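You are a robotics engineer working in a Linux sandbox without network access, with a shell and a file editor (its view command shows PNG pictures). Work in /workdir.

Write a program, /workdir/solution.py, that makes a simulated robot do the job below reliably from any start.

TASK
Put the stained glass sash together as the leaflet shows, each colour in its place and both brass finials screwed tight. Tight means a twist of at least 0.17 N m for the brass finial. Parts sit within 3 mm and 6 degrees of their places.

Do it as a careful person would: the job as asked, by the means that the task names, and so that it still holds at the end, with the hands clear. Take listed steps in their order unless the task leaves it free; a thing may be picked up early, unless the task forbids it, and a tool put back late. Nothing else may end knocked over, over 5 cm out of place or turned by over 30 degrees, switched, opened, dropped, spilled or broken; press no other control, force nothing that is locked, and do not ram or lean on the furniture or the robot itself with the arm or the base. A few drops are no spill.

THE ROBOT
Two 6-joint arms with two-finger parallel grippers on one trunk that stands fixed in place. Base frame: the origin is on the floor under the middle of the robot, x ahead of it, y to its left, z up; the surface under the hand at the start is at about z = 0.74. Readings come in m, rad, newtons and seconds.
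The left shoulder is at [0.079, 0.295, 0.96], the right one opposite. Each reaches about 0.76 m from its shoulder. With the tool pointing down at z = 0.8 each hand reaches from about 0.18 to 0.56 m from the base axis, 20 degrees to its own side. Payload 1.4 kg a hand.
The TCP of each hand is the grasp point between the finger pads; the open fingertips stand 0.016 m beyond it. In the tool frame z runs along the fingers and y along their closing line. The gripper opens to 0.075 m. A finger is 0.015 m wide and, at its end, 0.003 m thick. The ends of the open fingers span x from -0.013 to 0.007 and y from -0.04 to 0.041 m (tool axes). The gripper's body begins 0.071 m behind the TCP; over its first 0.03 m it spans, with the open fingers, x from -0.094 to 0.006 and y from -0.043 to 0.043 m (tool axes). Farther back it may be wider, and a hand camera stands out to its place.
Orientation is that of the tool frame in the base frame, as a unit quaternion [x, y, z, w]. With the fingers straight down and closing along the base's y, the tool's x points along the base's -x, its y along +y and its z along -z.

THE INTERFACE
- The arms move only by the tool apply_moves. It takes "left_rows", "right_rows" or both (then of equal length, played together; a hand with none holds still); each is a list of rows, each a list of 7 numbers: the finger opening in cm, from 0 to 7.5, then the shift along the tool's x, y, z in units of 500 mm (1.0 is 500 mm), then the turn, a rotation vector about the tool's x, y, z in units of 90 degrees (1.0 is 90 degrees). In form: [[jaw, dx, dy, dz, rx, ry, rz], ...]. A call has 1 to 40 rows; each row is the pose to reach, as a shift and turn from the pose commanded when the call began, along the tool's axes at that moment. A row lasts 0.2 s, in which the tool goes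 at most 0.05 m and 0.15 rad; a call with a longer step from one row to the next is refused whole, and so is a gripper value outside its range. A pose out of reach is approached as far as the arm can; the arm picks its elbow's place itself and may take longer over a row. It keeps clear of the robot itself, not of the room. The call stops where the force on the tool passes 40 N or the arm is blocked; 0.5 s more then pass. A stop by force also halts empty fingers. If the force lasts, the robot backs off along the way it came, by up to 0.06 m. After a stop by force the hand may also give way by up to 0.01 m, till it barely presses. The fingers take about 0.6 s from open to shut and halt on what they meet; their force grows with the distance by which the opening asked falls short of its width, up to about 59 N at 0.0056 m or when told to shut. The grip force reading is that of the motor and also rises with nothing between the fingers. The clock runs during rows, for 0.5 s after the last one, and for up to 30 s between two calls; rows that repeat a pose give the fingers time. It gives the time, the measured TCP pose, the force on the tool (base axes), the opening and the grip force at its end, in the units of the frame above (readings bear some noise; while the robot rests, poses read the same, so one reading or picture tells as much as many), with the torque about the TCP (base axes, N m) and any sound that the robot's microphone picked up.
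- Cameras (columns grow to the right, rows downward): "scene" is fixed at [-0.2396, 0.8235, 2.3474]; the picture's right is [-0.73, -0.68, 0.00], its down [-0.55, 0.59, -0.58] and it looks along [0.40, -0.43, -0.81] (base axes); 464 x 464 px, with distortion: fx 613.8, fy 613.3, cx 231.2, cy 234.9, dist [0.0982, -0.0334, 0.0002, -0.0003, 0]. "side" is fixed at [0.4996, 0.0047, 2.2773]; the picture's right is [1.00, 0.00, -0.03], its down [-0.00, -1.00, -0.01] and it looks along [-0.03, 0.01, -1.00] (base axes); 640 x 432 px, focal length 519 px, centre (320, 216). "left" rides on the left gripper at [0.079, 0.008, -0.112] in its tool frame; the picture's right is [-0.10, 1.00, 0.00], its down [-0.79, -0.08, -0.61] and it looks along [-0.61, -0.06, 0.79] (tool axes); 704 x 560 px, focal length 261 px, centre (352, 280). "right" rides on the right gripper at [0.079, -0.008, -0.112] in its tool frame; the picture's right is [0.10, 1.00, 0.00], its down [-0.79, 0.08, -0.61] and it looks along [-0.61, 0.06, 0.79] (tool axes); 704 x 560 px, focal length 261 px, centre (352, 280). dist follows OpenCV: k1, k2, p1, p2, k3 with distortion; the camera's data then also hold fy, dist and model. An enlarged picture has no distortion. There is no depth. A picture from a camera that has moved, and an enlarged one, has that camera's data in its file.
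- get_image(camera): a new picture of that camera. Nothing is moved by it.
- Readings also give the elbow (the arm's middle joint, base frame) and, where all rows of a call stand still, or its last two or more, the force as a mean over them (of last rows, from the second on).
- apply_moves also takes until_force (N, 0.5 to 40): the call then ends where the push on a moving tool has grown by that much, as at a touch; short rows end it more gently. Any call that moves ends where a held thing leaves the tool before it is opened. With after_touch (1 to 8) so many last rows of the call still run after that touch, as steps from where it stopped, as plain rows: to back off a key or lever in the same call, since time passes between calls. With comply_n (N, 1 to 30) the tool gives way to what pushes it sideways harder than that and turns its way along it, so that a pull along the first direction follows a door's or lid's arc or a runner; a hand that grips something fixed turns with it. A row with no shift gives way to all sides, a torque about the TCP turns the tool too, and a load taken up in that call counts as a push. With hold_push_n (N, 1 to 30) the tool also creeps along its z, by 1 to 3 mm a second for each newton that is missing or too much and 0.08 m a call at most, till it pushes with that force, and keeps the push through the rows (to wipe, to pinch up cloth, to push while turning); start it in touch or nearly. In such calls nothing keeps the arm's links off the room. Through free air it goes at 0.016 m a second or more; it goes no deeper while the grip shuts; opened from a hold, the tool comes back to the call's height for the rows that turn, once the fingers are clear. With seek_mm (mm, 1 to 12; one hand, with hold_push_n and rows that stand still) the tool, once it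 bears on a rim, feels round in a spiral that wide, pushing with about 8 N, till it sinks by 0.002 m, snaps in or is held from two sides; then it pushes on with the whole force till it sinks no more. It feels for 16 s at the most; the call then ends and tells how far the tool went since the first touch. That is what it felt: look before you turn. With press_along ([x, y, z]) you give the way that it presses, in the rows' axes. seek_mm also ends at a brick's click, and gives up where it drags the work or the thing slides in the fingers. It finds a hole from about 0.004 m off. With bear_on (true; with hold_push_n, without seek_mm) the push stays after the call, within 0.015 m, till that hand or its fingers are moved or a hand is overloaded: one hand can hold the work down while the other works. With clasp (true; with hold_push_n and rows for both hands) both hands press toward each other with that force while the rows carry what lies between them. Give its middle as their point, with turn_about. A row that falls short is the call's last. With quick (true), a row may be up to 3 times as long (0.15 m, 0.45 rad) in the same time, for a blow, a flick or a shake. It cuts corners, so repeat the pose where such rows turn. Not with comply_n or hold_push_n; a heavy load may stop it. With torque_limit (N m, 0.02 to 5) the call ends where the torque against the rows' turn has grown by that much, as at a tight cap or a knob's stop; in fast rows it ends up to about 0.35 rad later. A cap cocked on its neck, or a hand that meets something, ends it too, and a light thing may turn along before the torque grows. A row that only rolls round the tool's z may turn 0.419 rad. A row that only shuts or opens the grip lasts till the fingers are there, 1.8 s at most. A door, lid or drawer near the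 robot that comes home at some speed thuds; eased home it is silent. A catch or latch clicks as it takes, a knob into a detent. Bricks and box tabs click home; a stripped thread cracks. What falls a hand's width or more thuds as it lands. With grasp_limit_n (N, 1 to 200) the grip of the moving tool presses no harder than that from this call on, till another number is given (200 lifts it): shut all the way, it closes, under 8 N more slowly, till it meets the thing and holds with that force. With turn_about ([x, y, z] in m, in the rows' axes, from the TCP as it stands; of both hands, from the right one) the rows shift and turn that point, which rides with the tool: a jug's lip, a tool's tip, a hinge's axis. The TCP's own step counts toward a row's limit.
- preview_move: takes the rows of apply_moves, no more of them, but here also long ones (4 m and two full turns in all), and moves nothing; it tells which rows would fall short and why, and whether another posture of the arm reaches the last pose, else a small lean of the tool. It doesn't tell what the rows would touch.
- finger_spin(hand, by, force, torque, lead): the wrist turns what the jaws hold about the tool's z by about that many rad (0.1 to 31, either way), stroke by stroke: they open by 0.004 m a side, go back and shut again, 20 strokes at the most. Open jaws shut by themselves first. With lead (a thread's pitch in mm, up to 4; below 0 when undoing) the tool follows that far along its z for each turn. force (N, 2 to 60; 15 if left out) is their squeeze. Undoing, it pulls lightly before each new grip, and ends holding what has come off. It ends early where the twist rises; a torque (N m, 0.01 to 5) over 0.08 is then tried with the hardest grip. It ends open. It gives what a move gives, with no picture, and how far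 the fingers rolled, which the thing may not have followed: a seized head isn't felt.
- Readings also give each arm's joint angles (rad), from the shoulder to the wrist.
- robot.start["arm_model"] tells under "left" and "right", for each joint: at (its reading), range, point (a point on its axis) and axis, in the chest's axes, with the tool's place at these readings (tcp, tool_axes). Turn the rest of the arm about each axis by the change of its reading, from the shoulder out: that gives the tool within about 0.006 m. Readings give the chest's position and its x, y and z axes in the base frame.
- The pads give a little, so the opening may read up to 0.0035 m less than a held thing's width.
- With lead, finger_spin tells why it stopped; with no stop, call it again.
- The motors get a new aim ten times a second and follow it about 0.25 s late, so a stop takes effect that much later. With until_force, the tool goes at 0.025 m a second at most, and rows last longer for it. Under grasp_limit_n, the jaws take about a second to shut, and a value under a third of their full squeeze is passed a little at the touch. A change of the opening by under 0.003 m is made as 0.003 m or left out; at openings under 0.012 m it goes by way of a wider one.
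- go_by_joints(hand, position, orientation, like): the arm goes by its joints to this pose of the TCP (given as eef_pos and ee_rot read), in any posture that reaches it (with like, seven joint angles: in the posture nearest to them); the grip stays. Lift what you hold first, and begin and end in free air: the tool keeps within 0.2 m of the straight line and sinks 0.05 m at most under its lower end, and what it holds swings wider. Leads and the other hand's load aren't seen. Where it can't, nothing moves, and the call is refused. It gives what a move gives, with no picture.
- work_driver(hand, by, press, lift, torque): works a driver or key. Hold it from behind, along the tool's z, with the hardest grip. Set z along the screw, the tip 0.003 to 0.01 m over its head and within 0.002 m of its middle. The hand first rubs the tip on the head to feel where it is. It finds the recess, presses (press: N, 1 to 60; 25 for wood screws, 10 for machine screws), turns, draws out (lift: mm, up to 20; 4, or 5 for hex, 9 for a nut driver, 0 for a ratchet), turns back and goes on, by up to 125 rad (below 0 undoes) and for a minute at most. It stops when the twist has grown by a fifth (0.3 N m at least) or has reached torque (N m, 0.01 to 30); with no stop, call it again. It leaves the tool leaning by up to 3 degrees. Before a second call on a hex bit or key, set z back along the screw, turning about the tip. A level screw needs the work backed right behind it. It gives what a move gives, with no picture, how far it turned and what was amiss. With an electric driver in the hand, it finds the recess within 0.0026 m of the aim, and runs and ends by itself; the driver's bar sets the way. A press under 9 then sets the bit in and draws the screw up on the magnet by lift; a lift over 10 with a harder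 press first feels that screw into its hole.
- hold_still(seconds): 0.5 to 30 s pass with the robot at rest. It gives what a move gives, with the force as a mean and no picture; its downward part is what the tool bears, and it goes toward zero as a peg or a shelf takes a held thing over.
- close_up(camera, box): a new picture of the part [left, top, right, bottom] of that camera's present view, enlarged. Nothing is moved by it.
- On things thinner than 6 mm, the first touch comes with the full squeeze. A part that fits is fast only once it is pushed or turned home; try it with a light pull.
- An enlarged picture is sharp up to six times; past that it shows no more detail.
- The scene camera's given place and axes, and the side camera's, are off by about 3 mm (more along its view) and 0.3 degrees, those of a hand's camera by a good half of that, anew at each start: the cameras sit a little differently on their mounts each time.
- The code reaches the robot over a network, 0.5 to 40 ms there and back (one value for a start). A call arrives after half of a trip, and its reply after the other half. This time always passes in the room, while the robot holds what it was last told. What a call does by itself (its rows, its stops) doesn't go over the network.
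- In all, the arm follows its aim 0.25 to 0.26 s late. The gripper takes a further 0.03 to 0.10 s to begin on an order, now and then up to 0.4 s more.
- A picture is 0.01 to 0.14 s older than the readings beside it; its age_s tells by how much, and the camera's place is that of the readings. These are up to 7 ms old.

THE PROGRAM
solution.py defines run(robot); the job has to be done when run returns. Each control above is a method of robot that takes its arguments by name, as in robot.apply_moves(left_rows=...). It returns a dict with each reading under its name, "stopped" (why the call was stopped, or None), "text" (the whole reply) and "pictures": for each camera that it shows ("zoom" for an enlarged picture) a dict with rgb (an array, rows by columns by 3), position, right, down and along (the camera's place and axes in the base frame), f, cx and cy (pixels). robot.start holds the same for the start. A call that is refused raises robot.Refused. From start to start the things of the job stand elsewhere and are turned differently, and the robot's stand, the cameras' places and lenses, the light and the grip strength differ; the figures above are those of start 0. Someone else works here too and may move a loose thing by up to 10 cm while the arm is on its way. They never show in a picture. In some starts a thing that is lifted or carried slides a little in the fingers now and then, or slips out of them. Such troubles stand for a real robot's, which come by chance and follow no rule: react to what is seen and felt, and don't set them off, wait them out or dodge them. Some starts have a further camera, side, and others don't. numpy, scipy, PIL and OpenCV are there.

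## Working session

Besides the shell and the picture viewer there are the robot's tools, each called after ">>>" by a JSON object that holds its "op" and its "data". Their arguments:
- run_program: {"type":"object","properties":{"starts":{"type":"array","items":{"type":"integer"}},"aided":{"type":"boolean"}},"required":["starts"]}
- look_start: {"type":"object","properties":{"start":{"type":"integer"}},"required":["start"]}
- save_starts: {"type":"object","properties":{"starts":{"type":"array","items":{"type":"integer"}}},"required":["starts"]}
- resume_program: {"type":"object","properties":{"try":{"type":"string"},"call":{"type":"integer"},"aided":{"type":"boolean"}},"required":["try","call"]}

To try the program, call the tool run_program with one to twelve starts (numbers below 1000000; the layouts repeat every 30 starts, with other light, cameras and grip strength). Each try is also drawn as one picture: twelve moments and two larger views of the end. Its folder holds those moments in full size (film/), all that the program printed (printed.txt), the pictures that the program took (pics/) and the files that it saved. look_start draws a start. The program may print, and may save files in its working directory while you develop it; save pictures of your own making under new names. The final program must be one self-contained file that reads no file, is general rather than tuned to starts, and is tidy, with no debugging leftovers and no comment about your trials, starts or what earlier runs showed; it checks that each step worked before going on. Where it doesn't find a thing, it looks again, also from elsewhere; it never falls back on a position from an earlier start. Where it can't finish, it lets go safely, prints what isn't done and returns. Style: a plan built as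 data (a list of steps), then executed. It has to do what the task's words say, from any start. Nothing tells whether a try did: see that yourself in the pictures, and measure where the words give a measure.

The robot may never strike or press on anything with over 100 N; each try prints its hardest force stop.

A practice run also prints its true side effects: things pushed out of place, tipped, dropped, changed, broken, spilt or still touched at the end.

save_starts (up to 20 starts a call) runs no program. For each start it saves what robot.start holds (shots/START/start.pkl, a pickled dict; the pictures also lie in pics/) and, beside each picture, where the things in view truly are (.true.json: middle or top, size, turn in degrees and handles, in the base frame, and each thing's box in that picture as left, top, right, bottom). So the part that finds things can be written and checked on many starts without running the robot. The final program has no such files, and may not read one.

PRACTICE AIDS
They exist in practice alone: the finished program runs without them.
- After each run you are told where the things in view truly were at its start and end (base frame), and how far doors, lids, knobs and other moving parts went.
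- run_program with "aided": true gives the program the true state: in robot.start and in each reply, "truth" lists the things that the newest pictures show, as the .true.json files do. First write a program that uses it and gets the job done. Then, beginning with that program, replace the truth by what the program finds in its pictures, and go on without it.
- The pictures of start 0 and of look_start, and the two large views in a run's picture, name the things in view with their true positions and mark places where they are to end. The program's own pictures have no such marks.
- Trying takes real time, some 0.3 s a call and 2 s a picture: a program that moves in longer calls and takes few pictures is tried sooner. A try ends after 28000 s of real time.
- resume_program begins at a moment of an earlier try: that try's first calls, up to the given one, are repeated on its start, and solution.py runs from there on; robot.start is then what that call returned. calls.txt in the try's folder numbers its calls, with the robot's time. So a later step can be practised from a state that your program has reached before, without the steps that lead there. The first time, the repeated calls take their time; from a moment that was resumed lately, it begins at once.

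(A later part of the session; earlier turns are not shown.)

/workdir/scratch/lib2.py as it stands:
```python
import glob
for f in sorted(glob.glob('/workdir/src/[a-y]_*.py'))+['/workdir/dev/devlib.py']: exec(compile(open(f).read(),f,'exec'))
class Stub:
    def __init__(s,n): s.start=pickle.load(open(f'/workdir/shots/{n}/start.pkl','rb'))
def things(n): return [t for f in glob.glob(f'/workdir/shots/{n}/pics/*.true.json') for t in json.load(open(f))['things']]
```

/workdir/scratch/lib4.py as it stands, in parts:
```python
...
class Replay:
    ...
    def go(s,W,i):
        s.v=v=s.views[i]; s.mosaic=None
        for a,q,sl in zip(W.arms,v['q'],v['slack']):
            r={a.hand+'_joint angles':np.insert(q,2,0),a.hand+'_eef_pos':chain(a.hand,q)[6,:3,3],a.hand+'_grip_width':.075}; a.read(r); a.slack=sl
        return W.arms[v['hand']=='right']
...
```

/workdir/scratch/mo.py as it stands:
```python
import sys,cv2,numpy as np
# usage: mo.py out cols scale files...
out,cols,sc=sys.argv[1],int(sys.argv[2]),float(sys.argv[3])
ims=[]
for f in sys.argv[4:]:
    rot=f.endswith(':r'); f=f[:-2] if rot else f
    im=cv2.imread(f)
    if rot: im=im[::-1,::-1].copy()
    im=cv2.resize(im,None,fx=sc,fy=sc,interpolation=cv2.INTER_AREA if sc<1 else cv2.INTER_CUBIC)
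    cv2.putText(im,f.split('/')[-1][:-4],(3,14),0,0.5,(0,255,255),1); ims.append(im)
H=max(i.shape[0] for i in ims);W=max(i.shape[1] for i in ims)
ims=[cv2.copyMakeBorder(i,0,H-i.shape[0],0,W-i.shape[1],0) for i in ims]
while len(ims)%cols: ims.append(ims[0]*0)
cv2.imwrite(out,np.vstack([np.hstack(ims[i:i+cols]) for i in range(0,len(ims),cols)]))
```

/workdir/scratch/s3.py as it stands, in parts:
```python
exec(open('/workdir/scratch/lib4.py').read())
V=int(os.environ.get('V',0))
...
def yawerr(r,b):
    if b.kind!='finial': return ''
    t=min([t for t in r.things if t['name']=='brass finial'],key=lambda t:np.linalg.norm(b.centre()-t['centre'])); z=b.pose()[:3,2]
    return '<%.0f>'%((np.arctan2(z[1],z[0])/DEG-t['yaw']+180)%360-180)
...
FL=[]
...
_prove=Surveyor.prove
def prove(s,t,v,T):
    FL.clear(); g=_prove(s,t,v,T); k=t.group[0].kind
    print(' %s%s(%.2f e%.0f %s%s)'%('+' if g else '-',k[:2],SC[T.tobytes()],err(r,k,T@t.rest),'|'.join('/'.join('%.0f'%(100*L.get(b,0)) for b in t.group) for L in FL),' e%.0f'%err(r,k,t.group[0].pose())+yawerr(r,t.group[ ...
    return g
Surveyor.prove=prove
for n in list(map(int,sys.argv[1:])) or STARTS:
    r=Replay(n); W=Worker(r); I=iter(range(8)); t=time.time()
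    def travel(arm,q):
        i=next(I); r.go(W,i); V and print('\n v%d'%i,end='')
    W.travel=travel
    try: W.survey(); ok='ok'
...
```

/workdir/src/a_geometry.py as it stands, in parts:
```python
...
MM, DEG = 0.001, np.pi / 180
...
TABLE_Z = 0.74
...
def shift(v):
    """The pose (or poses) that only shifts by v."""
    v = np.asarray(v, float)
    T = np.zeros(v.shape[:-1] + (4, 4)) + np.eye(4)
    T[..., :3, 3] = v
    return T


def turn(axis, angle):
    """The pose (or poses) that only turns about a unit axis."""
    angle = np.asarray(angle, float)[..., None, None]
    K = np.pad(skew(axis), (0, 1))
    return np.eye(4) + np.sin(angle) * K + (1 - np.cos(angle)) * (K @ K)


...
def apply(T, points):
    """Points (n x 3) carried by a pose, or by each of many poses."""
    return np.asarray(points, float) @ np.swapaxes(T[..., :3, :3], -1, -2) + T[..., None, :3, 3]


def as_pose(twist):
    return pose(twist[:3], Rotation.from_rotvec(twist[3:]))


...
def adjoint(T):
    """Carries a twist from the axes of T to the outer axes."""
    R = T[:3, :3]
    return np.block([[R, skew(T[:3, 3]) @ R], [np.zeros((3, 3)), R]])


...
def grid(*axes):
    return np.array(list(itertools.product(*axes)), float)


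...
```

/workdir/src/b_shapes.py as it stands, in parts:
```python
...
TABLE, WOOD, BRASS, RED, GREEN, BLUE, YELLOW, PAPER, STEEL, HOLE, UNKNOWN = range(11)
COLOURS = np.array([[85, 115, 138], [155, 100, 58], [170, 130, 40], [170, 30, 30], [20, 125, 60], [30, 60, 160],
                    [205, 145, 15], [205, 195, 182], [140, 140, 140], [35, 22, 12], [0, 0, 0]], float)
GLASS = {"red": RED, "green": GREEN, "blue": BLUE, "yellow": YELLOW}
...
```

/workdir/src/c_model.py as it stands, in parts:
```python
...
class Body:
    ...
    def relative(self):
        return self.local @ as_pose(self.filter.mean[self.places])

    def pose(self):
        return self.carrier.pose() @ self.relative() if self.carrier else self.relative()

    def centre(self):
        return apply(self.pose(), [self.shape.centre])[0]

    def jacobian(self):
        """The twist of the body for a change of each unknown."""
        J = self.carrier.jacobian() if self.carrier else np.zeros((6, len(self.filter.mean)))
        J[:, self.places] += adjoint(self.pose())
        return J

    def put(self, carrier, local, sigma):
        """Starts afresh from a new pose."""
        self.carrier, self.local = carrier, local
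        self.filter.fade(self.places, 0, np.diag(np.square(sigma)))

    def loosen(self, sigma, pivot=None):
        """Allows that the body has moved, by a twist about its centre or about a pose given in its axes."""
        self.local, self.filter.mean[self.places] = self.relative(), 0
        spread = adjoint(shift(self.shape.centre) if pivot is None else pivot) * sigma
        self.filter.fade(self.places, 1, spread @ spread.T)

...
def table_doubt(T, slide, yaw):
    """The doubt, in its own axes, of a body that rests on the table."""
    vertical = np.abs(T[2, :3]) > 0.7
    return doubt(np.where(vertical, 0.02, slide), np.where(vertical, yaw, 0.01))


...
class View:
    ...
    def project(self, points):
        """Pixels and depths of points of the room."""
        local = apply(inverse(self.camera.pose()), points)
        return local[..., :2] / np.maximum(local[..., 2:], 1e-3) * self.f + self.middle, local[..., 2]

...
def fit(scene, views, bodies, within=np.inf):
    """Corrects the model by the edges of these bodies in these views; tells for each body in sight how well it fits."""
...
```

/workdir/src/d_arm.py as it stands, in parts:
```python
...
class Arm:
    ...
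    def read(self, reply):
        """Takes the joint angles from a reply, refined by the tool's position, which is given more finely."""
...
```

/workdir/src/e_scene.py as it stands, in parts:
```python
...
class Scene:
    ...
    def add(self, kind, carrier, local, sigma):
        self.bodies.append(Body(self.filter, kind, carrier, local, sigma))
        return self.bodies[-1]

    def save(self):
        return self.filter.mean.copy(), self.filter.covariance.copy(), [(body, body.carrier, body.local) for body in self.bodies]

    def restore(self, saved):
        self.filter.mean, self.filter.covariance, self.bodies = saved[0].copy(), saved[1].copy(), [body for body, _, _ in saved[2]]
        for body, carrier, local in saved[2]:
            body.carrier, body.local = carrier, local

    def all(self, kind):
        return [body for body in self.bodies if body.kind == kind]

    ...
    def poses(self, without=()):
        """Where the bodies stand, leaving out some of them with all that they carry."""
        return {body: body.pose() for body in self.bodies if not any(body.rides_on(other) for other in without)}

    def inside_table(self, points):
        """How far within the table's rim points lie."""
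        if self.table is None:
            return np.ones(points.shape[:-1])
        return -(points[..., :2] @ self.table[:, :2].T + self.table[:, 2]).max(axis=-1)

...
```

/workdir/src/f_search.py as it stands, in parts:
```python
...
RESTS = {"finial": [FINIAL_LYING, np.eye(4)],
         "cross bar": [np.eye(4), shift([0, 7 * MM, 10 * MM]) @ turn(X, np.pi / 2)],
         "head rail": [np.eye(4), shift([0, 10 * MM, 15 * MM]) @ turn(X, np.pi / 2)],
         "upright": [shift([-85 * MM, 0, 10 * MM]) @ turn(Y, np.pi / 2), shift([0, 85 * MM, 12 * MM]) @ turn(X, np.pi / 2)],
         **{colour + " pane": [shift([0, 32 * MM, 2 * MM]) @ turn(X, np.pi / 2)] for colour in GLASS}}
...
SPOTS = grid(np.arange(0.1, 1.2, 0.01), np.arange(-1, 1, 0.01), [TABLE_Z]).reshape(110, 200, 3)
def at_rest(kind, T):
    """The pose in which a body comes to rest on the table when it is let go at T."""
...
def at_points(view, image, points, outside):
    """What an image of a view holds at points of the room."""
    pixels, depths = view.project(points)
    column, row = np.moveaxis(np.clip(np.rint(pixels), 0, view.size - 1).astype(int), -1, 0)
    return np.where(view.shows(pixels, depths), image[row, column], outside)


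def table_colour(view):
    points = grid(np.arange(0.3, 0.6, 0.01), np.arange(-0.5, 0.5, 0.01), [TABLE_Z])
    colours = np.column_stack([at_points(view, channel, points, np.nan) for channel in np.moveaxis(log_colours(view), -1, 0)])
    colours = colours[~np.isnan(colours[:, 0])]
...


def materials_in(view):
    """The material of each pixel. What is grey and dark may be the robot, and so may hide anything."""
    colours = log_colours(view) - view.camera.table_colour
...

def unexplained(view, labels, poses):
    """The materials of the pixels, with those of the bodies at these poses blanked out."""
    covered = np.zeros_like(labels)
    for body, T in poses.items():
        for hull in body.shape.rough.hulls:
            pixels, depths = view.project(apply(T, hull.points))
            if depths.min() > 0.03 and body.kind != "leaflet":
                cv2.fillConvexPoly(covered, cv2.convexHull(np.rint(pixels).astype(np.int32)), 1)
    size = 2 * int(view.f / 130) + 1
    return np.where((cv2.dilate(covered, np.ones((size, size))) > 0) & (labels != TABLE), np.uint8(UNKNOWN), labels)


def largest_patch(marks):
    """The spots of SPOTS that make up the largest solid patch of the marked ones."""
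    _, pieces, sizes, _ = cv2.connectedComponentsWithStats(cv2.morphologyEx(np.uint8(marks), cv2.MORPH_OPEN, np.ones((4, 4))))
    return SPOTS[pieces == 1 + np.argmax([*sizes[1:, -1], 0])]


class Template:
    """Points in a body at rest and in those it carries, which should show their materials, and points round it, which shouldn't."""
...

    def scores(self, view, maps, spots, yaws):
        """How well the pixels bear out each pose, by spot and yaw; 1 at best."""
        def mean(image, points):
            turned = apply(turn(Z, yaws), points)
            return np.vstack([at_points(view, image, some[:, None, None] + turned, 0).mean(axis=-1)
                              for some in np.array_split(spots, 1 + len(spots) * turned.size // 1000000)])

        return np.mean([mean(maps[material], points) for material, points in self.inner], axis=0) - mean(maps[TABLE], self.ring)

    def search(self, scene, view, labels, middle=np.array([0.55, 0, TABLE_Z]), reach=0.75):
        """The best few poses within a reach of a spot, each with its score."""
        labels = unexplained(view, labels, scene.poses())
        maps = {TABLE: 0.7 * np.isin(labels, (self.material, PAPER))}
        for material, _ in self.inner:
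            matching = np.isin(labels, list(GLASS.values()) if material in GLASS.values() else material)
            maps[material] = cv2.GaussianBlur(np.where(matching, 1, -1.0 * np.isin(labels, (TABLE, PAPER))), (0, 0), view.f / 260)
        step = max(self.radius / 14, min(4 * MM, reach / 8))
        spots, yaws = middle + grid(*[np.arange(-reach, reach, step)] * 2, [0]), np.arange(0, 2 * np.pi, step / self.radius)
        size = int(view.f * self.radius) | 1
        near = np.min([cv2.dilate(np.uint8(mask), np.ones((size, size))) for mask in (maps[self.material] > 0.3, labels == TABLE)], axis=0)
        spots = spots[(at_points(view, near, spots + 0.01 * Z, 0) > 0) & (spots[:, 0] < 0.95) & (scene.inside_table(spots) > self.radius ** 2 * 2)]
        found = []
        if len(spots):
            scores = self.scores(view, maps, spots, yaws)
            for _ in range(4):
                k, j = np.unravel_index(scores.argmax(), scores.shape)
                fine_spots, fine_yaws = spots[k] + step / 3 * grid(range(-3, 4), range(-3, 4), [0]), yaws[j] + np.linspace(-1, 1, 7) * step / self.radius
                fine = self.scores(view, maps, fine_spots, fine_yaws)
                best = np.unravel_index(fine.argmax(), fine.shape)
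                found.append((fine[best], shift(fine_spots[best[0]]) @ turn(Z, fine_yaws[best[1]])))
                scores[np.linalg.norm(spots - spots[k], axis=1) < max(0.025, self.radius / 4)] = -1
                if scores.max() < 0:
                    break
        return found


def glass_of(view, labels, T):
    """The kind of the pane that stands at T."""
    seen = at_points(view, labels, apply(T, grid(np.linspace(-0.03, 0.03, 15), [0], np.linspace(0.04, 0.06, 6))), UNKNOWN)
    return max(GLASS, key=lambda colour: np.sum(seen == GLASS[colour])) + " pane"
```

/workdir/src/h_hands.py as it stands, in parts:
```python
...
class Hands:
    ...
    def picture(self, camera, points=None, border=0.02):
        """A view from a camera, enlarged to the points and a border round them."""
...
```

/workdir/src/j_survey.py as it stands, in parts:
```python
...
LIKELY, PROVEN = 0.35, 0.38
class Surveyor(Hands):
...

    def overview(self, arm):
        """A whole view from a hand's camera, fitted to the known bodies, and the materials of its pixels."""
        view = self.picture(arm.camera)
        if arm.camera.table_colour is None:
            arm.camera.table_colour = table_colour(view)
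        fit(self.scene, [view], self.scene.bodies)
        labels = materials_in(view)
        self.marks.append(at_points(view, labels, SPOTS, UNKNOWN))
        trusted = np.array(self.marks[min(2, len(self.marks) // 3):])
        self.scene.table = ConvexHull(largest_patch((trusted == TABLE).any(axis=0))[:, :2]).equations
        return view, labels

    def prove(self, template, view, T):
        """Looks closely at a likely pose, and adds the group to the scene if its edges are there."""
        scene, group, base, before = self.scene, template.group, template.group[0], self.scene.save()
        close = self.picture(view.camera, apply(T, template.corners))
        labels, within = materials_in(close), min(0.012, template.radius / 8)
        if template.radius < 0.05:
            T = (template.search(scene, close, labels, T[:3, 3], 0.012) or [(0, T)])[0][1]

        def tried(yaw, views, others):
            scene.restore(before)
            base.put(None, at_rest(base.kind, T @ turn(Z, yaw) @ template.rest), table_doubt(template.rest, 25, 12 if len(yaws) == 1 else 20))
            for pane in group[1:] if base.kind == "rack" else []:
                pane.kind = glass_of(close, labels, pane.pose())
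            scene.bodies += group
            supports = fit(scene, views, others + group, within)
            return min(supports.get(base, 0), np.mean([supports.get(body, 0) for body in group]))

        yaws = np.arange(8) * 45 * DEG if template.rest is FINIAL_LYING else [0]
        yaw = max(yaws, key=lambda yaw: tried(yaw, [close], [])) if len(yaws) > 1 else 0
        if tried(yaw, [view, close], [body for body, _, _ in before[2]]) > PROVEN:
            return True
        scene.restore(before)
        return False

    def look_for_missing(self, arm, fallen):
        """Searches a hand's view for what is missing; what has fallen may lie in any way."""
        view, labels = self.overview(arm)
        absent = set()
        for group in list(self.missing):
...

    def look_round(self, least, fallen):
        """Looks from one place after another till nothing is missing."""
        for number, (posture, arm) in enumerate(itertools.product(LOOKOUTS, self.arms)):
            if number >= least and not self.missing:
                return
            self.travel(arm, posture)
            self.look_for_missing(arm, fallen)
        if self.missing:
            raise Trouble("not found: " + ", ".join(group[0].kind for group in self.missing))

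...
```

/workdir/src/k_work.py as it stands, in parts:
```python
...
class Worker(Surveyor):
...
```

View /tmp/v.png

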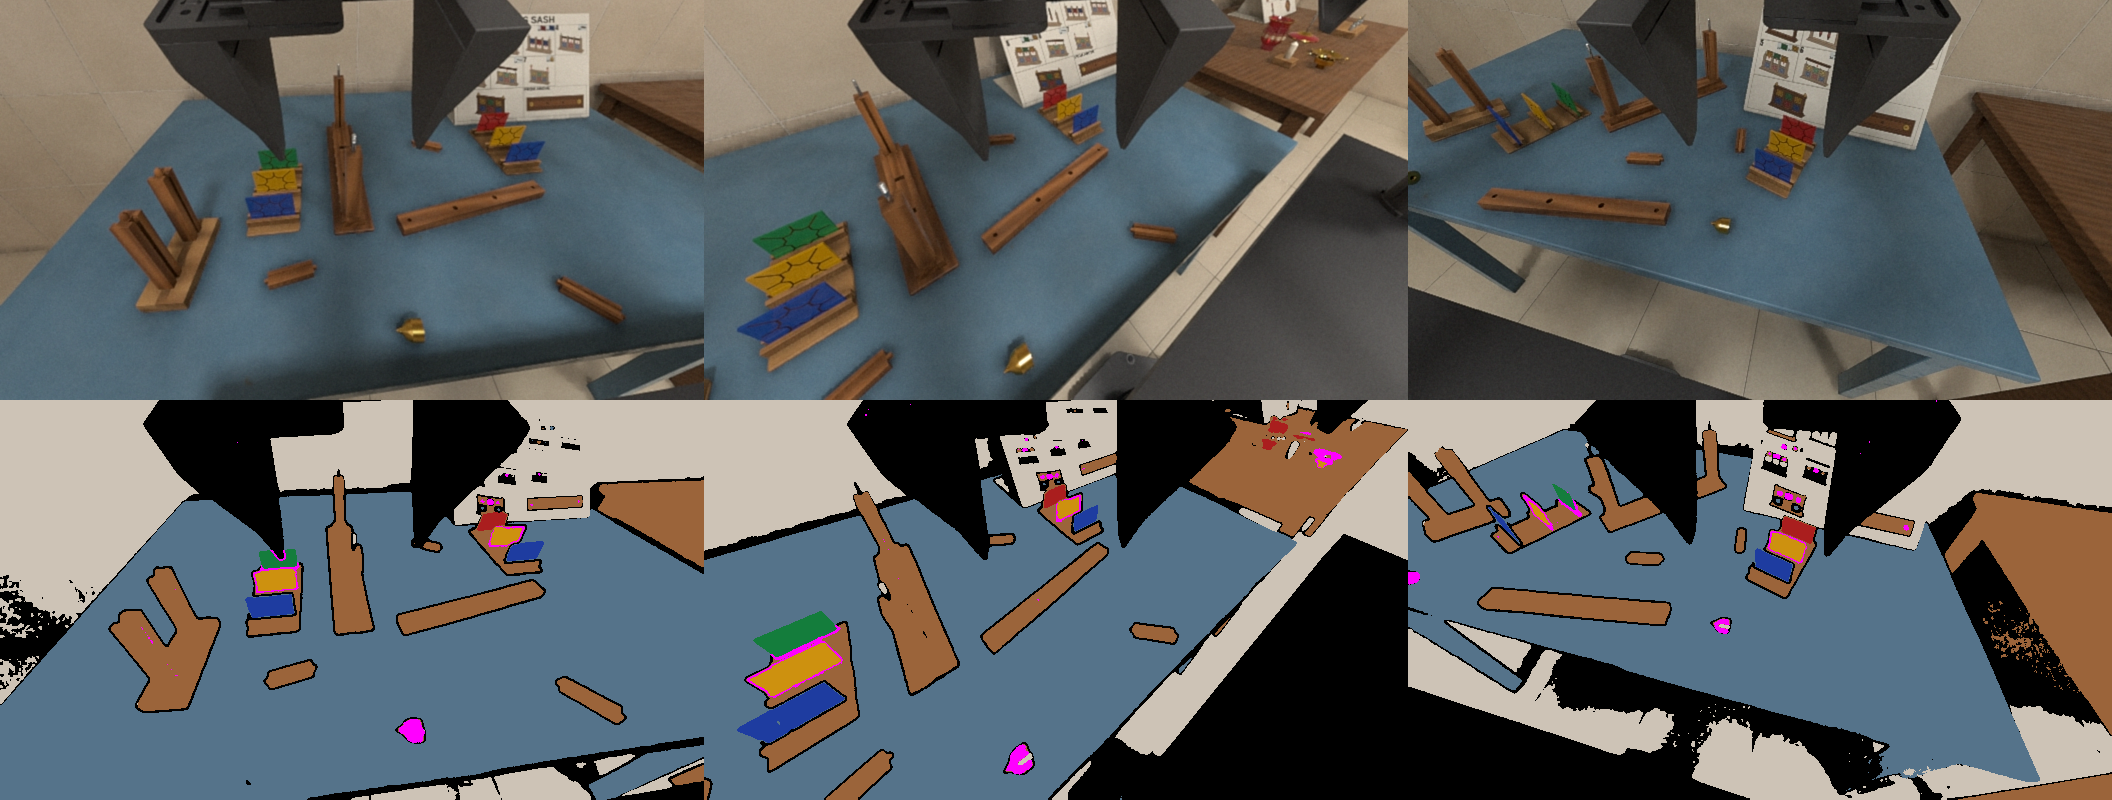

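View /tmp/s36.png

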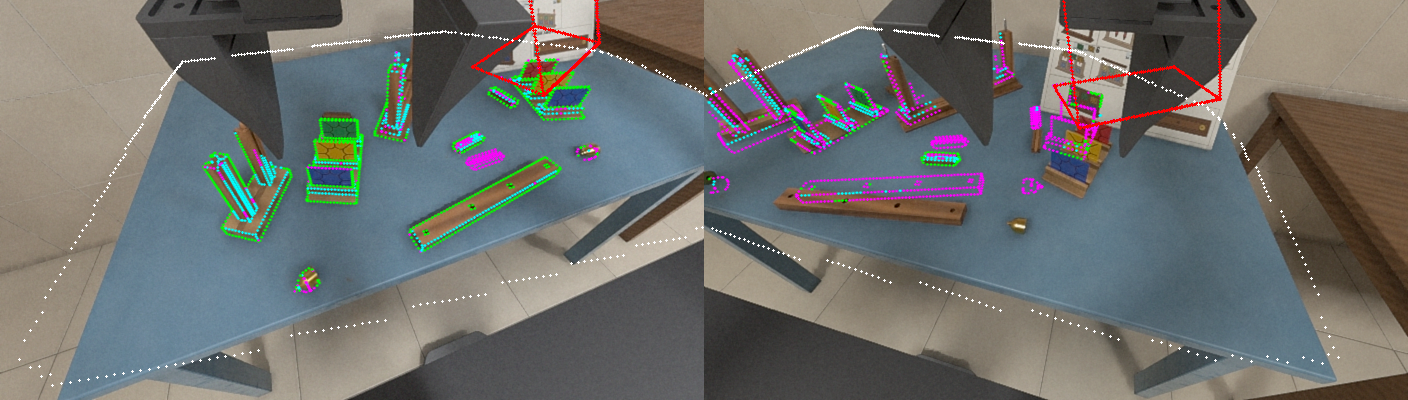

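```bash
cd /workdir && cat > /tmp/e1.py <<'EOF'
import sys; sys.path.insert(0,'/workdir/scratch'); from sub import sub
sub('src/c_model.py','''        J[:, self.places] += adjoint(self.pose())
''','''        J[:, self.places] += adjoint(self.carrier.pose() @ self.local if self.carrier else self.local)
''')
sub('src/c_model.py','''        self.local, self.filter.mean[self.places] = self.relative(), 0
        spread = adjoint(shift(self.shape.centre) if pivot is None else pivot) * sigma
''','''        spread = adjoint(as_pose(self.filter.mean[self.places]) @ (shift(self.shape.centre) if pivot is None else pivot)) * sigma
''')
s=open('/workdir/src/f_search.py').read()
a=s.index('def unexplained('); b=s.index('def largest_patch')
s=s[:a]+'''def silhouette(view, parts):
    """The pixels that some solids, each with its pose, cover."""
    covered = np.zeros(view.size[::-1], np.uint8)
    for solids, T in parts:
        for hull in solids.hulls:
            pixels, depths = view.project(apply(T, hull.points))
            if depths.min() > 0.03:
                cv2.fillConvexPoly(covered, cv2.convexHull(np.rint(pixels).astype(np.int32)), 1)
    return covered


def unexplained(view, labels, scene):
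    """The materials of the pixels, with those of the known parts blanked out."""
    covered = silhouette(view, [(body.shape.rough, T) for body, T in scene.poses(scene.all("leaflet")).items()])
    size = 2 * int(view.f / 130) + 1
    return np.where((cv2.dilate(covered, np.ones((size, size))) > 0) & (labels != TABLE), np.uint8(UNKNOWN), labels)


'''+s[b:]
a=s.index('    def scores(self'); b=s.index('def glass_of')
s=s[:a]+'''    def scores(self, view, maps, spots, yaws):
        """How well the pixels bear out each pose, by spot and yaw; 1 at best."""
        def mean(material, points):
            turned = apply(turn(Z, yaws), points)
            return np.vstack([at_points(view, maps[material], some[:, None, None] + turned, 0).mean(axis=-1)
                              for some in np.array_split(spots, 1 + len(spots) * turned.size // 1000000)])

        inside = np.mean([mean(material, points) for material, points in self.inner], axis=0)
        return (inside - 0.7 * np.maximum(0, mean(self.material, self.ring))) * np.minimum(1, mean(TABLE, self.ring) / 0.4)

    def search(self, scene, view, labels):
        """The best few poses on the table, each with its score."""
        labels = unexplained(view, labels, scene)
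        maps = {TABLE: labels == TABLE}
        for material, _ in self.inner:
            matching = np.isin(labels, list(GLASS.values()) if material in GLASS.values() else material)
            maps[material] = cv2.GaussianBlur(np.where(matching, 1, -1.0 * np.isin(labels, (TABLE, PAPER))), (0, 0), 1)
        step, size = max(self.radius / 14, 4 * MM), int(view.f * self.radius) | 1
        spots, yaws = grid(np.arange(0.15, 0.95, step), np.arange(-0.8, 0.8, step), [TABLE_Z]), np.arange(0, 2 * np.pi, step / self.radius)
        near = np.min([cv2.dilate(np.uint8(maps[material] > 0.3), np.ones((size, size))) for material in (self.material, TABLE)], axis=0)
        spots = spots[(at_points(view, near, spots + 0.01 * Z, 0) > 0) & (scene.inside_table(spots) > self.radius ** 2 * 2)]
        scores = self.scores(view, maps, spots, yaws) if len(spots) else np.zeros(1)
        found = []
        while len(found) < 4 and scores.max() > 0.1:
            k, j = np.unravel_index(scores.argmax(), scores.shape)
            fine_spots, fine_yaws = spots[k] + step / 3 * grid(range(-3, 4), range(-3, 4), [0]), yaws[j] + np.linspace(-1, 1, 7) * step / self.radius
            fine = self.scores(view, maps, fine_spots, fine_yaws)
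            best = np.unravel_index(fine.argmax(), fine.shape)
            found.append((fine[best], shift(fine_spots[best[0]]) @ turn(Z, fine_yaws[best[1]])))
            scores[np.linalg.norm(spots - spots[k], axis=1) < max(0.025, self.radius / 4)] = 0
        return found

    def refined(self, scene, view, labels, T):
        """For a small part in a close view, the pose near T whose silhouette covers most of what isn't table."""
        labels = unexplained(view, labels, scene)
        evidence = np.select([labels == self.material, labels == TABLE], [1, -1], 0.1).astype(np.float32)
        shape, best = self.group[0].shape, (0, T)
        for P in T @ turn(Z, np.arange(0, 360, 10) * DEG):
            drawn = silhouette(view, [(shape, P @ self.rest)])
            x, y, w, h = cv2.boundingRect(drawn)
            if drawn.any():
                _, score, _, (left, top) = cv2.minMaxLoc(cv2.matchTemplate(evidence, np.float32(drawn[y:y + h, x:x + w]), cv2.TM_CCORR))
                rays = view.rays(view.project(P[None, :3, 3])[0] + [[0, 0], [left - x, top - y]])
                way = np.diff(rays / rays[:, 2:] * (TABLE_Z - view.camera.pose()[2, 3]), axis=0)[0]
                if score > best[0] and np.linalg.norm(way) < 0.03:
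                    best = score, shift(way) @ P
        return best[1]


'''+s[b:]
open('/workdir/src/f_search.py','w').write(s)
s=open('/workdir/src/j_survey.py').read()
a=s.index('    def overview('); b=s.index('    def look_round')
s=s[:a]+'''    def overview(self, arm):
        """A whole view from a hand's camera, fitted to the known bodies, and the materials of its pixels; None if it doesn't fit."""
        view, before = self.picture(arm.camera), self.scene.save()
        if arm.camera.table_colour is None:
            arm.camera.table_colour = table_colour(view)
        supports = fit(self.scene, [view], self.scene.bodies)
        if supports and np.median(list(supports.values())) < PROVEN:
            self.scene.restore(before)
            return view, None
        labels = materials_in(view)
        self.marks.append(at_points(view, labels, SPOTS, UNKNOWN))
        trusted = np.array(self.marks[min(2, len(self.marks) // 3):])
        self.scene.table = ConvexHull(largest_patch((trusted == TABLE).any(axis=0))[:, :2]).equations
        return view, labels

    def prove(self, template, view, T):
        """Looks closely at a likely pose, and adds the group to the scene if its edges are there."""
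        scene, group, base, before = self.scene, template.group, template.group[0], self.scene.save()
        close = self.picture(view.camera, apply(T, template.corners))
        labels = materials_in(close)
        if template.radius < 0.05:
            T = template.refined(scene, close, labels, T)
        base.put(None, at_rest(base.kind, T @ template.rest), table_doubt(template.rest, 60, 12))
        for pane in group[1:] if base.kind == "rack" else []:
            pane.kind = glass_of(close, labels, pane.pose())
        scene.bodies += group
        supports = fit(scene, [view, close], group, within=min(0.012, template.radius / 12))
        if min(supports.get(base, 0), np.mean([supports.get(body, 0) for body in group])) > PROVEN:
            return True
        scene.restore(before)
        return False

    def look_for_missing(self, arm, fallen):
        """Searches a hand's view for what is missing; what has fallen may lie in any way."""
        view, labels = self.overview(arm)
        absent = set()
        for group in list(self.missing) if labels is not None else []:
            kind = group[0].kind
            for rest in RESTS.get(kind, [np.eye(4)])[:None if fallen else 1] if kind not in absent else []:
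                template = Template(group, rest)
                found = template.search(self.scene, view, labels) if template.radius > 0.05 or self.scene.bodies else []
                if any(score > LIKELY and self.prove(template, view, T) for score, T in found):
                    self.missing.remove(group)
                    break
            else:
                absent.add(kind)

'''+s[b:]
open('/workdir/src/j_survey.py','w').write(s)
sub('scratch/s3.py','''Surveyor.prove=prove''','''Surveyor.prove=prove
_ov=Surveyor.overview
def ov(s,a):
    FL.clear(); o=_ov(s,a); V and FL[0] and print(' [%.2f%s]'%(np.median(list(FL[0].values())),'' if o[1] is not None else ' SKIP'),end=''); return o
Surveyor.overview=ov''')
sub('scratch/s3.py',"print('\\n v%d'%i,end='')","print(' v%d'%i,end='')")
EOF
python /tmp/e1.py; cat > /tmp/r3.sh <<'EOF'
cd /workdir; export OMP_NUM_THREADS=1; (V=2 python scratch/s3.py 32 33 36 38 > /tmp/a.txt 2>&1 &  V=2 python scratch/s3.py 39 41 43 46 > /tmp/b.txt 2>&1; wait); cat /tmp/a.txt /tmp/b.txt | sed -E 's/ \+(fr|ra|he|bl|cr)\([^)]*\)/ +\1/g' | cut -c1-520
EOF
sh /tmp/r3.sh
```

```text
 v0 +fr +ra +ra -bl(0.82 e25 5/13/16) -bl(0.74 e64 4/7/41) -bl(0.81 e10 7/29/10) -bl(0.60 e1077 12/1/5) -he(0.97 e457 19) +he -cr(0.97 e326 11) -cr(1.00 e327 7) -cr(1.00 e345 16) -cr(1.00 e311 4) +fi(0.62 e8 57 e3<-0>) +fi(0.46 e10 45 e1<-6>) v1 [0.60] +bl +cr +cr -cr(0.79 e493 12) -cr(0.65 e494 14) -cr(0.50 e190 15) -cr(0.59 e493 6) v2 [0.64] +cr v3 [0.62] v4 [0.61] v5 [0.61] v6 [0.64] v7 [0.62]
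 32 ok views 8 pics 31 48s fr6 ra7 re8 ye7 bl8 ra6 gr5 ye6 bl5 he6 fi6<0> fi5<-5> bl5 up5 up5 cr6 cr7 cr6 le0 [array([ 0.72, -0.21])]
 [0.56] [0.60] v0 -fr(0.63 e384 17) -fr(0.54 e388 11) -fr(0.52 e390 11) +fr +ra +ra +bl +he +cr +cr +cr +fi(0.47 e14 46 e8<2>) +fi(0.54 e6 50 e6<-20>) v1 [0.61] v2 [0.66] v3 [0.60] v4 [0.64] v5 [0.63] v6 [0.65] v7 [0.64]
 33 ok views 8 pics 21 33s fr12 ra11 bl10 ye11 gr12 ra7 bl6 ye8 re8 bl13 up12 up13 he7 cr11 cr10 cr13 fi10<2> fi11<-20> le0 [array([ 0.64, -0.22])]
 [0.64] [0.61] v0 +fr +ra +ra -bl(0.92 e1045 5/5/5) -bl(0.92 e1048 5/4/5) -bl(0.92 e1055 7/5/5) -bl(0.89 e1042 2/5/4) +he -cr(0.99 e245 12) -cr(1.00 e265 13) -cr(1.00 e252 7) -cr(0.99 e312 16) +fi(0.55 e53 49 e54<7>) +fi(0.51 e10 50 e14<-17>) v1 [0.59] -bl(0.81 e1091 2/11/10) +bl +cr +cr -cr(0.79 e461 7) -cr(0.68 e466 6) -cr(0.57 e457 5) v2 [0.62] +cr v3 [0.58] v4 [0.60] v5 [0.57] v6 [0.57] v7 [0.60]
 36 ok views 8 pics 30 55s fr12 ra13 gr14 ye13 bl14 ra7 bl6 ye7 re8 he9 fi5<1> fi14<-22> bl16 up15 up16 cr9 cr9 cr15 le0 [array([ 0.67, -0.31])]
 [0.61] [0.60] v0 +fr +ra -bl(0.81 e26 3/13/17) -bl(0.80 e22 6/39/14) -bl(0.66 e67 2/14/16) -bl(0.48 e92 5/9/20) +he -cr(0.94 e324 6) -cr(0.94 e351 8) -cr(1.00 e316 11) -cr(0.99 e413 6) +fi(0.47 e20 56 e19<6>) +fi(0.51 e18 44 e21<-3>) v1 [0.61] +ra -bl(0.56 e50 16/0/34) -bl(0.54 e45 6/68/19) -bl(0.52 e23 8/25/7) -bl(0.50 e69 12/0/14) -cr(1.00 e488 4) -cr(1.00 e411 4) -cr(1.00 e463 3) -cr(1.00 e433 3) v2 [0.66] -bl(0.69 e1029 4/5/1) -bl(0.69 e1031 4/3/2) -bl(0.67 e1031 6/7/7) -bl(0.67 e1028 4/6/4) -cr(0.97 e342 13) 
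 38 ok views 8 pics 45 53s fr6 ra5 gr6 ye5 bl5 he5 fi7<8> fi4<-1> ra5 re6 ye5 bl5 cr7 cr7 bl6 up7 up6 cr6 le0 [array([ 0.63, -0.41])]
 [0.58] [0.62] v0 -fr(0.78 e73 22) +fr +ra +ra +bl +he +cr +cr +cr -fi(0.72 e11 38) v1 [0.63] +fi(0.65 e16 60 e11<-3>) v2 [0.59] v3 [0.61] v4 [0.60] v5 [0.62] v6 [0.56] v7 [0.63]
 39 FAIL StopIteration() views 8 pics 19 28s fr20 ra15 bl14 ye15 re17 ra21 gr23 ye22 bl21 bl23 up23 up23 he14 cr10 cr19 cr18 fi15<-2> []
 [0.60] [0.64] v0 +fr +ra +ra -bl(0.69 e53 2/4/47) -bl(0.73 e26 11/12/13) -bl(0.60 e55 14/7/12) -bl(0.49 e79 2/5/47) -he(0.78 e678 7) -he(0.66 e684 7) -he(0.68 e670 9) -he(0.63 e681 9) -cr(0.99 e295 11) -cr(1.00 e310 7) -cr(0.99 e281 11) -cr(0.99 e314 8) +fi(0.68 e12 49 e17<-179>) v1 [0.59] +bl +he +cr +cr +cr v2 [0.60] +fi(0.68 e2 49 e8<15>) v3 [0.62] v4 [0.59] v5 [0.61] v6 [0.56] v7 [0.54]
 41 ok views 8 pics 30 41s fr6 ra4 bl4 ye4 re5 ra9 gr10 ye9 bl9 fi24<-179> bl10 up10 up10 he2 cr7 cr6 cr8 fi8<16> le0 [array([ 0.72, -0.29])]
 [0.60] [0.59] v0 +fr +ra +ra +bl +he +cr -cr(0.90 e720 6) -cr(0.89 e722 12) -cr(0.93 e677 6) +cr -cr(0.91 e719 6) -cr(0.89 e725 12) -cr(0.92 e677 4) -cr(0.84 e720 2) +fi(0.76 e28 66 e20<8>) +fi(0.65 e3 53 e6<-37>) v1 [0.61] +cr v2 [0.63] v3 [0.63] v4 [0.59] v5 [0.63] v6 [0.61] v7 [0.56]
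 43 ok views 8 pics 25 43s fr3 ra5 gr5 ye5 bl5 ra3 bl3 ye3 re4 bl5 up4 up5 he3 cr4 cr3 fi3<3> fi3<-39> cr4 le0 [array([ 0.73, -0.21])]
 [0.64] [0.60] v0 +fr +ra +ra +bl +he +cr +cr +cr +fi(0.62 e6 55 e1<-26>) +fi(0.80 e2 55 e2<-2>) v1 [0.62] v2 [0.56] v3 [0.63] v4 [0.59] v5 [0.61] v6 [0.61] v7 [0.63]
 46 ok views 8 pics 18 33s fr7 ra7 gr7 ye7 bl7 ra6 bl6 ye6 re6 bl7 up7 up7 he6 cr6 cr7 cr6 fi6<-26> fi6<-1> le0 [array([ 0.7 , -0.39])]
 [0.59] [0.63]
```

```bash
cd /workdir && cat > /tmp/e1.py <<'EOF'
import sys; sys.path.insert(0,'/workdir/scratch'); from sub import sub
sub('src/f_search.py','''        return (inside - 0.7 * np.maximum(0, mean(self.material, self.ring))) * np.minimum(1, mean(TABLE, self.ring) / 0.4)
''','''        return (inside - 0.7 * mean(PAPER, self.ring)) * np.minimum(1, mean(TABLE, self.ring) / 0.4)
''')
sub('src/f_search.py','''        maps = {TABLE: labels == TABLE}
''','''        maps = {TABLE: labels == TABLE, PAPER: np.isin(labels, (self.material, PAPER))}
''')
sub('scratch/s3.py','''    FL.clear(); g=_prove(s,t,v,T); k=t.group[0].kind
''','''    FL.clear(); g=_prove(s,t,v,T); k=t.group[0].kind
    if k=='finial' and g:
        c=s.picture(v.camera,apply(T,t.corners)); p=c.project(t.group[0].centre()[None])[0][0].astype(int); cr=lambda im: cv2.resize(cv2.getRectSubPix(im,(90,90),tuple(map(float,p))),(180,180),interpolation=2)
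        im=c.rgb.copy(); cv2.drawContours(im,cv2.findContours(silhouette(c,[(t.group[0].shape,t.group[0].pose())]),0,1)[0],-1,(255,0,0),1)
        l=materials_in(c); lab=COLOURS[l].astype(np.uint8); lab[l==BRASS]=[255,0,255]
        cv2.imwrite('/tmp/fi_%d_%s.png'%(n,yawerr(r,t.group[0])[1:-1]),np.vstack([cr(im),cr(lab)])[...,::-1])
''')
EOF
python /tmp/e1.py; rm -f /tmp/fi_*; sh /tmp/r3.sh | cut -c1-330; python scratch/mo.py /tmp/v.png 8 1 /tmp/fi_*
```

```text
 v0 +fr +ra +ra -bl(0.60 e21 4/9/33) -bl(0.51 e48 1/5/21) -bl(0.45 e66 4/7/41) -bl(0.37 e1085 3/17/4) +he -cr(0.95 e350 15) +cr -cr(0.79 e327 7) -cr(0.86 e344 15) -cr(0.68 e328 7) +cr -cr(0.89 e345 17) -cr(0.78 e323 10) -cr(0.68 e334 6) -cr(0.81 e363 15) +fi(0.61 e9 57 e6<1>) +fi(0.49 e15 45 e7<-5>) v1 [0.60] -bl(0.68 e1057 2/20
 32 ok views 8 pics 33 49s fr6 ra6 gr5 ye6 bl6 ra7 re7 ye7 bl7 he6 cr6 cr5 fi6<0> fi6<-5> bl5 up5 up5 cr6 le0 [array([ 0.72, -0.17])]
 [0.57] [0.60] v0 -fr(0.51 e384 18) +fr +ra +ra -bl(0.67 e315 7/18/9) -bl(0.67 e319 10/14/9) -bl(0.61 e327 4/11/31) +bl +he +cr +cr +cr +fi(0.63 e11 48 e6<2>) +fi(0.52 e5 50 e6<-21>) v1 [0.61] v2 [0.66] v3 [0.60] v4 [0.64] v5 [0.63] v6 [0.65] v7 [0.64]
 33 ok views 8 pics 24 33s fr11 ra10 bl9 ye10 gr11 ra7 bl6 ye7 re8 bl12 up12 up12 he7 cr10 cr10 cr12 fi10<2> fi11<-20> le0 [array([ 0.63, -0.26])]
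 [0.64] [0.61] v0 -fr(0.77 e65 31) +fr +ra +ra +bl +he +cr +cr -cr(0.76 e434 7) -cr(0.62 e435 4) -cr(0.61 e431 6) -cr(0.62 e435 6) +fi(0.53 e50 50 e51<6>) +fi(0.48 e12 53 e16<-17>) v1 [0.61] -cr(0.61 e459 7) -cr(0.66 e455 7) v2 [0.63] +cr v3 [0.60] v4 [0.61] v5 [0.58] v6 [0.61] v7 [0.62]
 36 ok views 8 pics 27 47s fr13 ra13 gr14 ye13 bl14 ra8 re8 ye8 bl6 bl16 up16 up16 he9 cr10 cr9 fi5<1> fi14<-23> cr16 le0 [array([ 0.67, -0.3 ])]
 [0.60] [0.59] v0 +fr +ra -bl(0.50 e26 6/15/10) -bl(0.54 e22 28/62/11) -bl(0.44 e68 2/14/16) +he +cr -cr(0.93 e305 13) -cr(0.63 e326 9) -cr(0.66 e355 7) -cr(0.70 e121 8) +fi(0.47 e24 57 e21<6>) +fi(0.47 e16 44 e22<-3>) v1 [0.60] +ra -bl(0.41 e51 8/0/34) -bl(0.39 e45 5/70/31) -bl(0.40 e25 6/29/4) -bl(0.37 e69 6/68/35) -cr(0.89 e4
 38 ok views 8 pics 40 48s fr7 ra6 gr7 ye6 bl6 he5 cr7 fi8<8> fi5<-1> ra6 re7 ye6 bl6 cr8 cr7 bl7 up7 up8 le0 [array([ 0.63, -0.33])]
 [0.60] [0.62] v0 -fr(0.73 e73 22) +fr +ra +ra +bl +he +cr +cr +cr -fi(0.70 e11 38) v1 [0.63] +fi(0.55 e10 59 e11<-2>) v2 [0.58] v3 [0.59] v4 [0.59] v5 [0.62] v6 [0.57] v7 [0.63]
 39 FAIL StopIteration() views 8 pics 20 29s fr19 ra14 bl13 ye14 re15 ra20 gr21 ye20 bl20 bl22 up22 up22 he13 cr10 cr18 cr17 fi14<-2> []
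 [0.60] [0.65] v0 +fr +ra +ra -bl(0.58 e53 2/4/47) -bl(0.51 e55 14/8/10) -bl(0.61 e31 4/20/21) -bl(0.38 e79 2/5/47) -he(0.68 e678 5) -he(0.48 e677 13) -he(0.50 e684 10) -he(0.46 e33 15) +cr -cr(0.78 e312 4) -cr(0.89 e277 15) -cr(0.77 e294 12) -cr(0.79 e317 10) +fi(0.58 e4 61 e1<12>) +fi(0.36 e9 47 e3<16>) v1 [0.58] +bl +he +cr +
 41 ok views 8 pics 32 40s fr6 ra4 bl4 ye4 re5 ra9 gr9 ye8 bl8 cr6 fi7<10> fi8<17> bl10 up10 up10 he2 cr7 cr8 le0 [array([ 0.72, -0.29])]
 [0.61] [0.59] v0 +fr +ra +ra +bl +he +cr +cr -cr(0.69 e724 8) -cr(0.67 e736 19) -cr(0.64 e679 4) -cr(0.60 e732 11) +fi(0.69 e20 65 e15<7>) +fi(0.72 e3 54 e4<-38>) v1 [0.61] +cr v2 [0.63] v3 [0.63] v4 [0.58] v5 [0.63] v6 [0.61] v7 [0.56]
 43 ok views 8 pics 24 42s fr2 ra3 gr3 ye3 bl3 ra2 bl3 ye2 re3 bl3 up3 up3 he2 cr3 cr2 fi2<3> fi2<-39> cr3 le0 [array([ 0.74, -0.14])]
 [0.63] [0.60] v0 +fr +ra +ra +bl +he +cr +cr +cr +fi(0.73 e5 54 e1<-2>) +fi(0.62 e6 56 e1<-26>) v1 [0.62] v2 [0.57] v3 [0.64] v4 [0.59] v5 [0.61] v6 [0.61] v7 [0.63]
 46 ok views 8 pics 20 34s fr7 ra7 gr8 ye8 bl7 ra6 re6 ye6 bl6 bl8 up7 up8 he6 cr7 cr6 cr7 fi6<-1> fi7<-26> le0 [array([ 0.7 , -0.39])]
 [0.60] [0.62]
```

View /tmp/v.png

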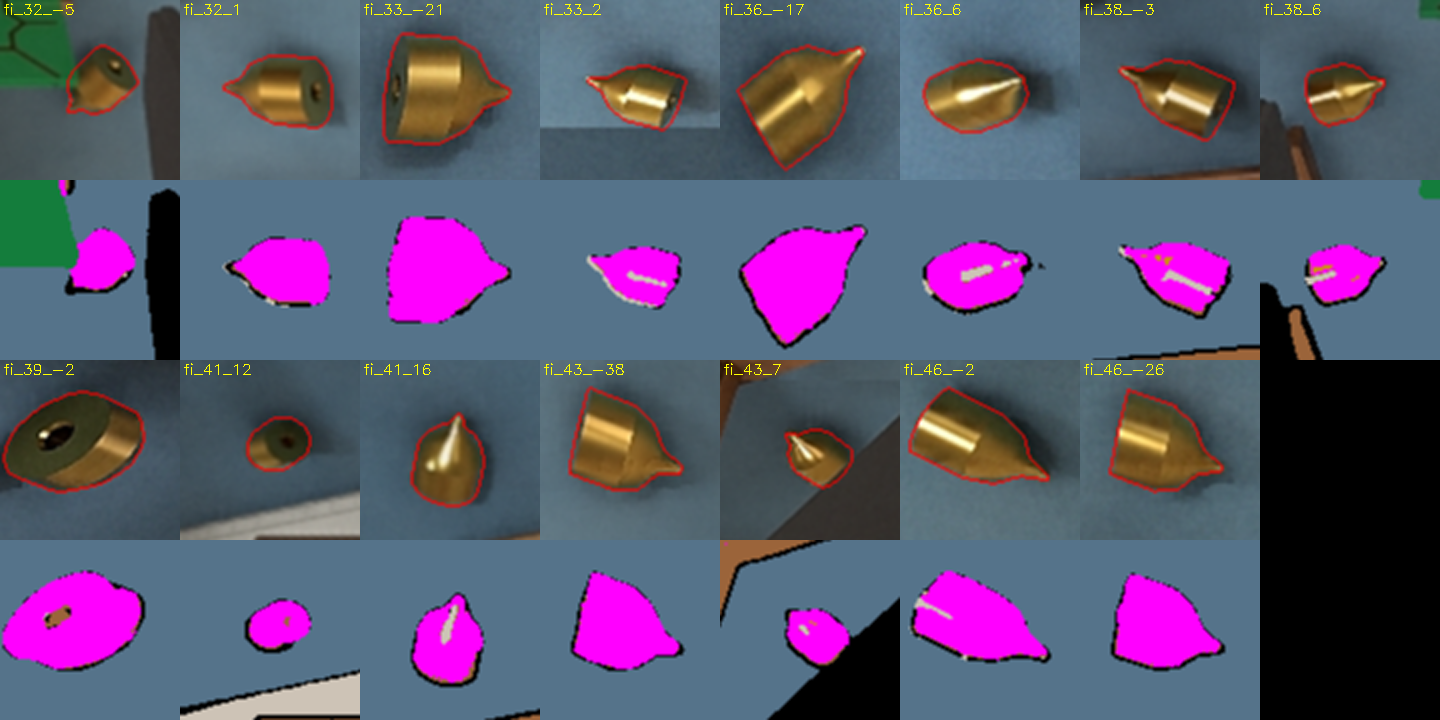

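```bash
cd /workdir && cat > /tmp/v.py <<'EOF'
exec(open('/workdir/scratch/lib4.py').read())
r=Replay(39); W=Worker(r); a=r.go(W,6); v,l=W.overview(a)
ims=[v.rgb[:400][::-1,::-1,::-1]]+[cv2.imread('/tmp/s%d.png'%n)[:,704:] for n in (32,33,36,38,41,43,46)]
ims=[cv2.resize(i,None,fx=.6,fy=.6,interpolation=3) for i in ims]
cv2.imwrite('/tmp/v.png',np.vstack([np.hstack(ims[:4]),np.hstack(ims[4:])]))
EOF
python /tmp/v.py
```

```text
(no output)
```

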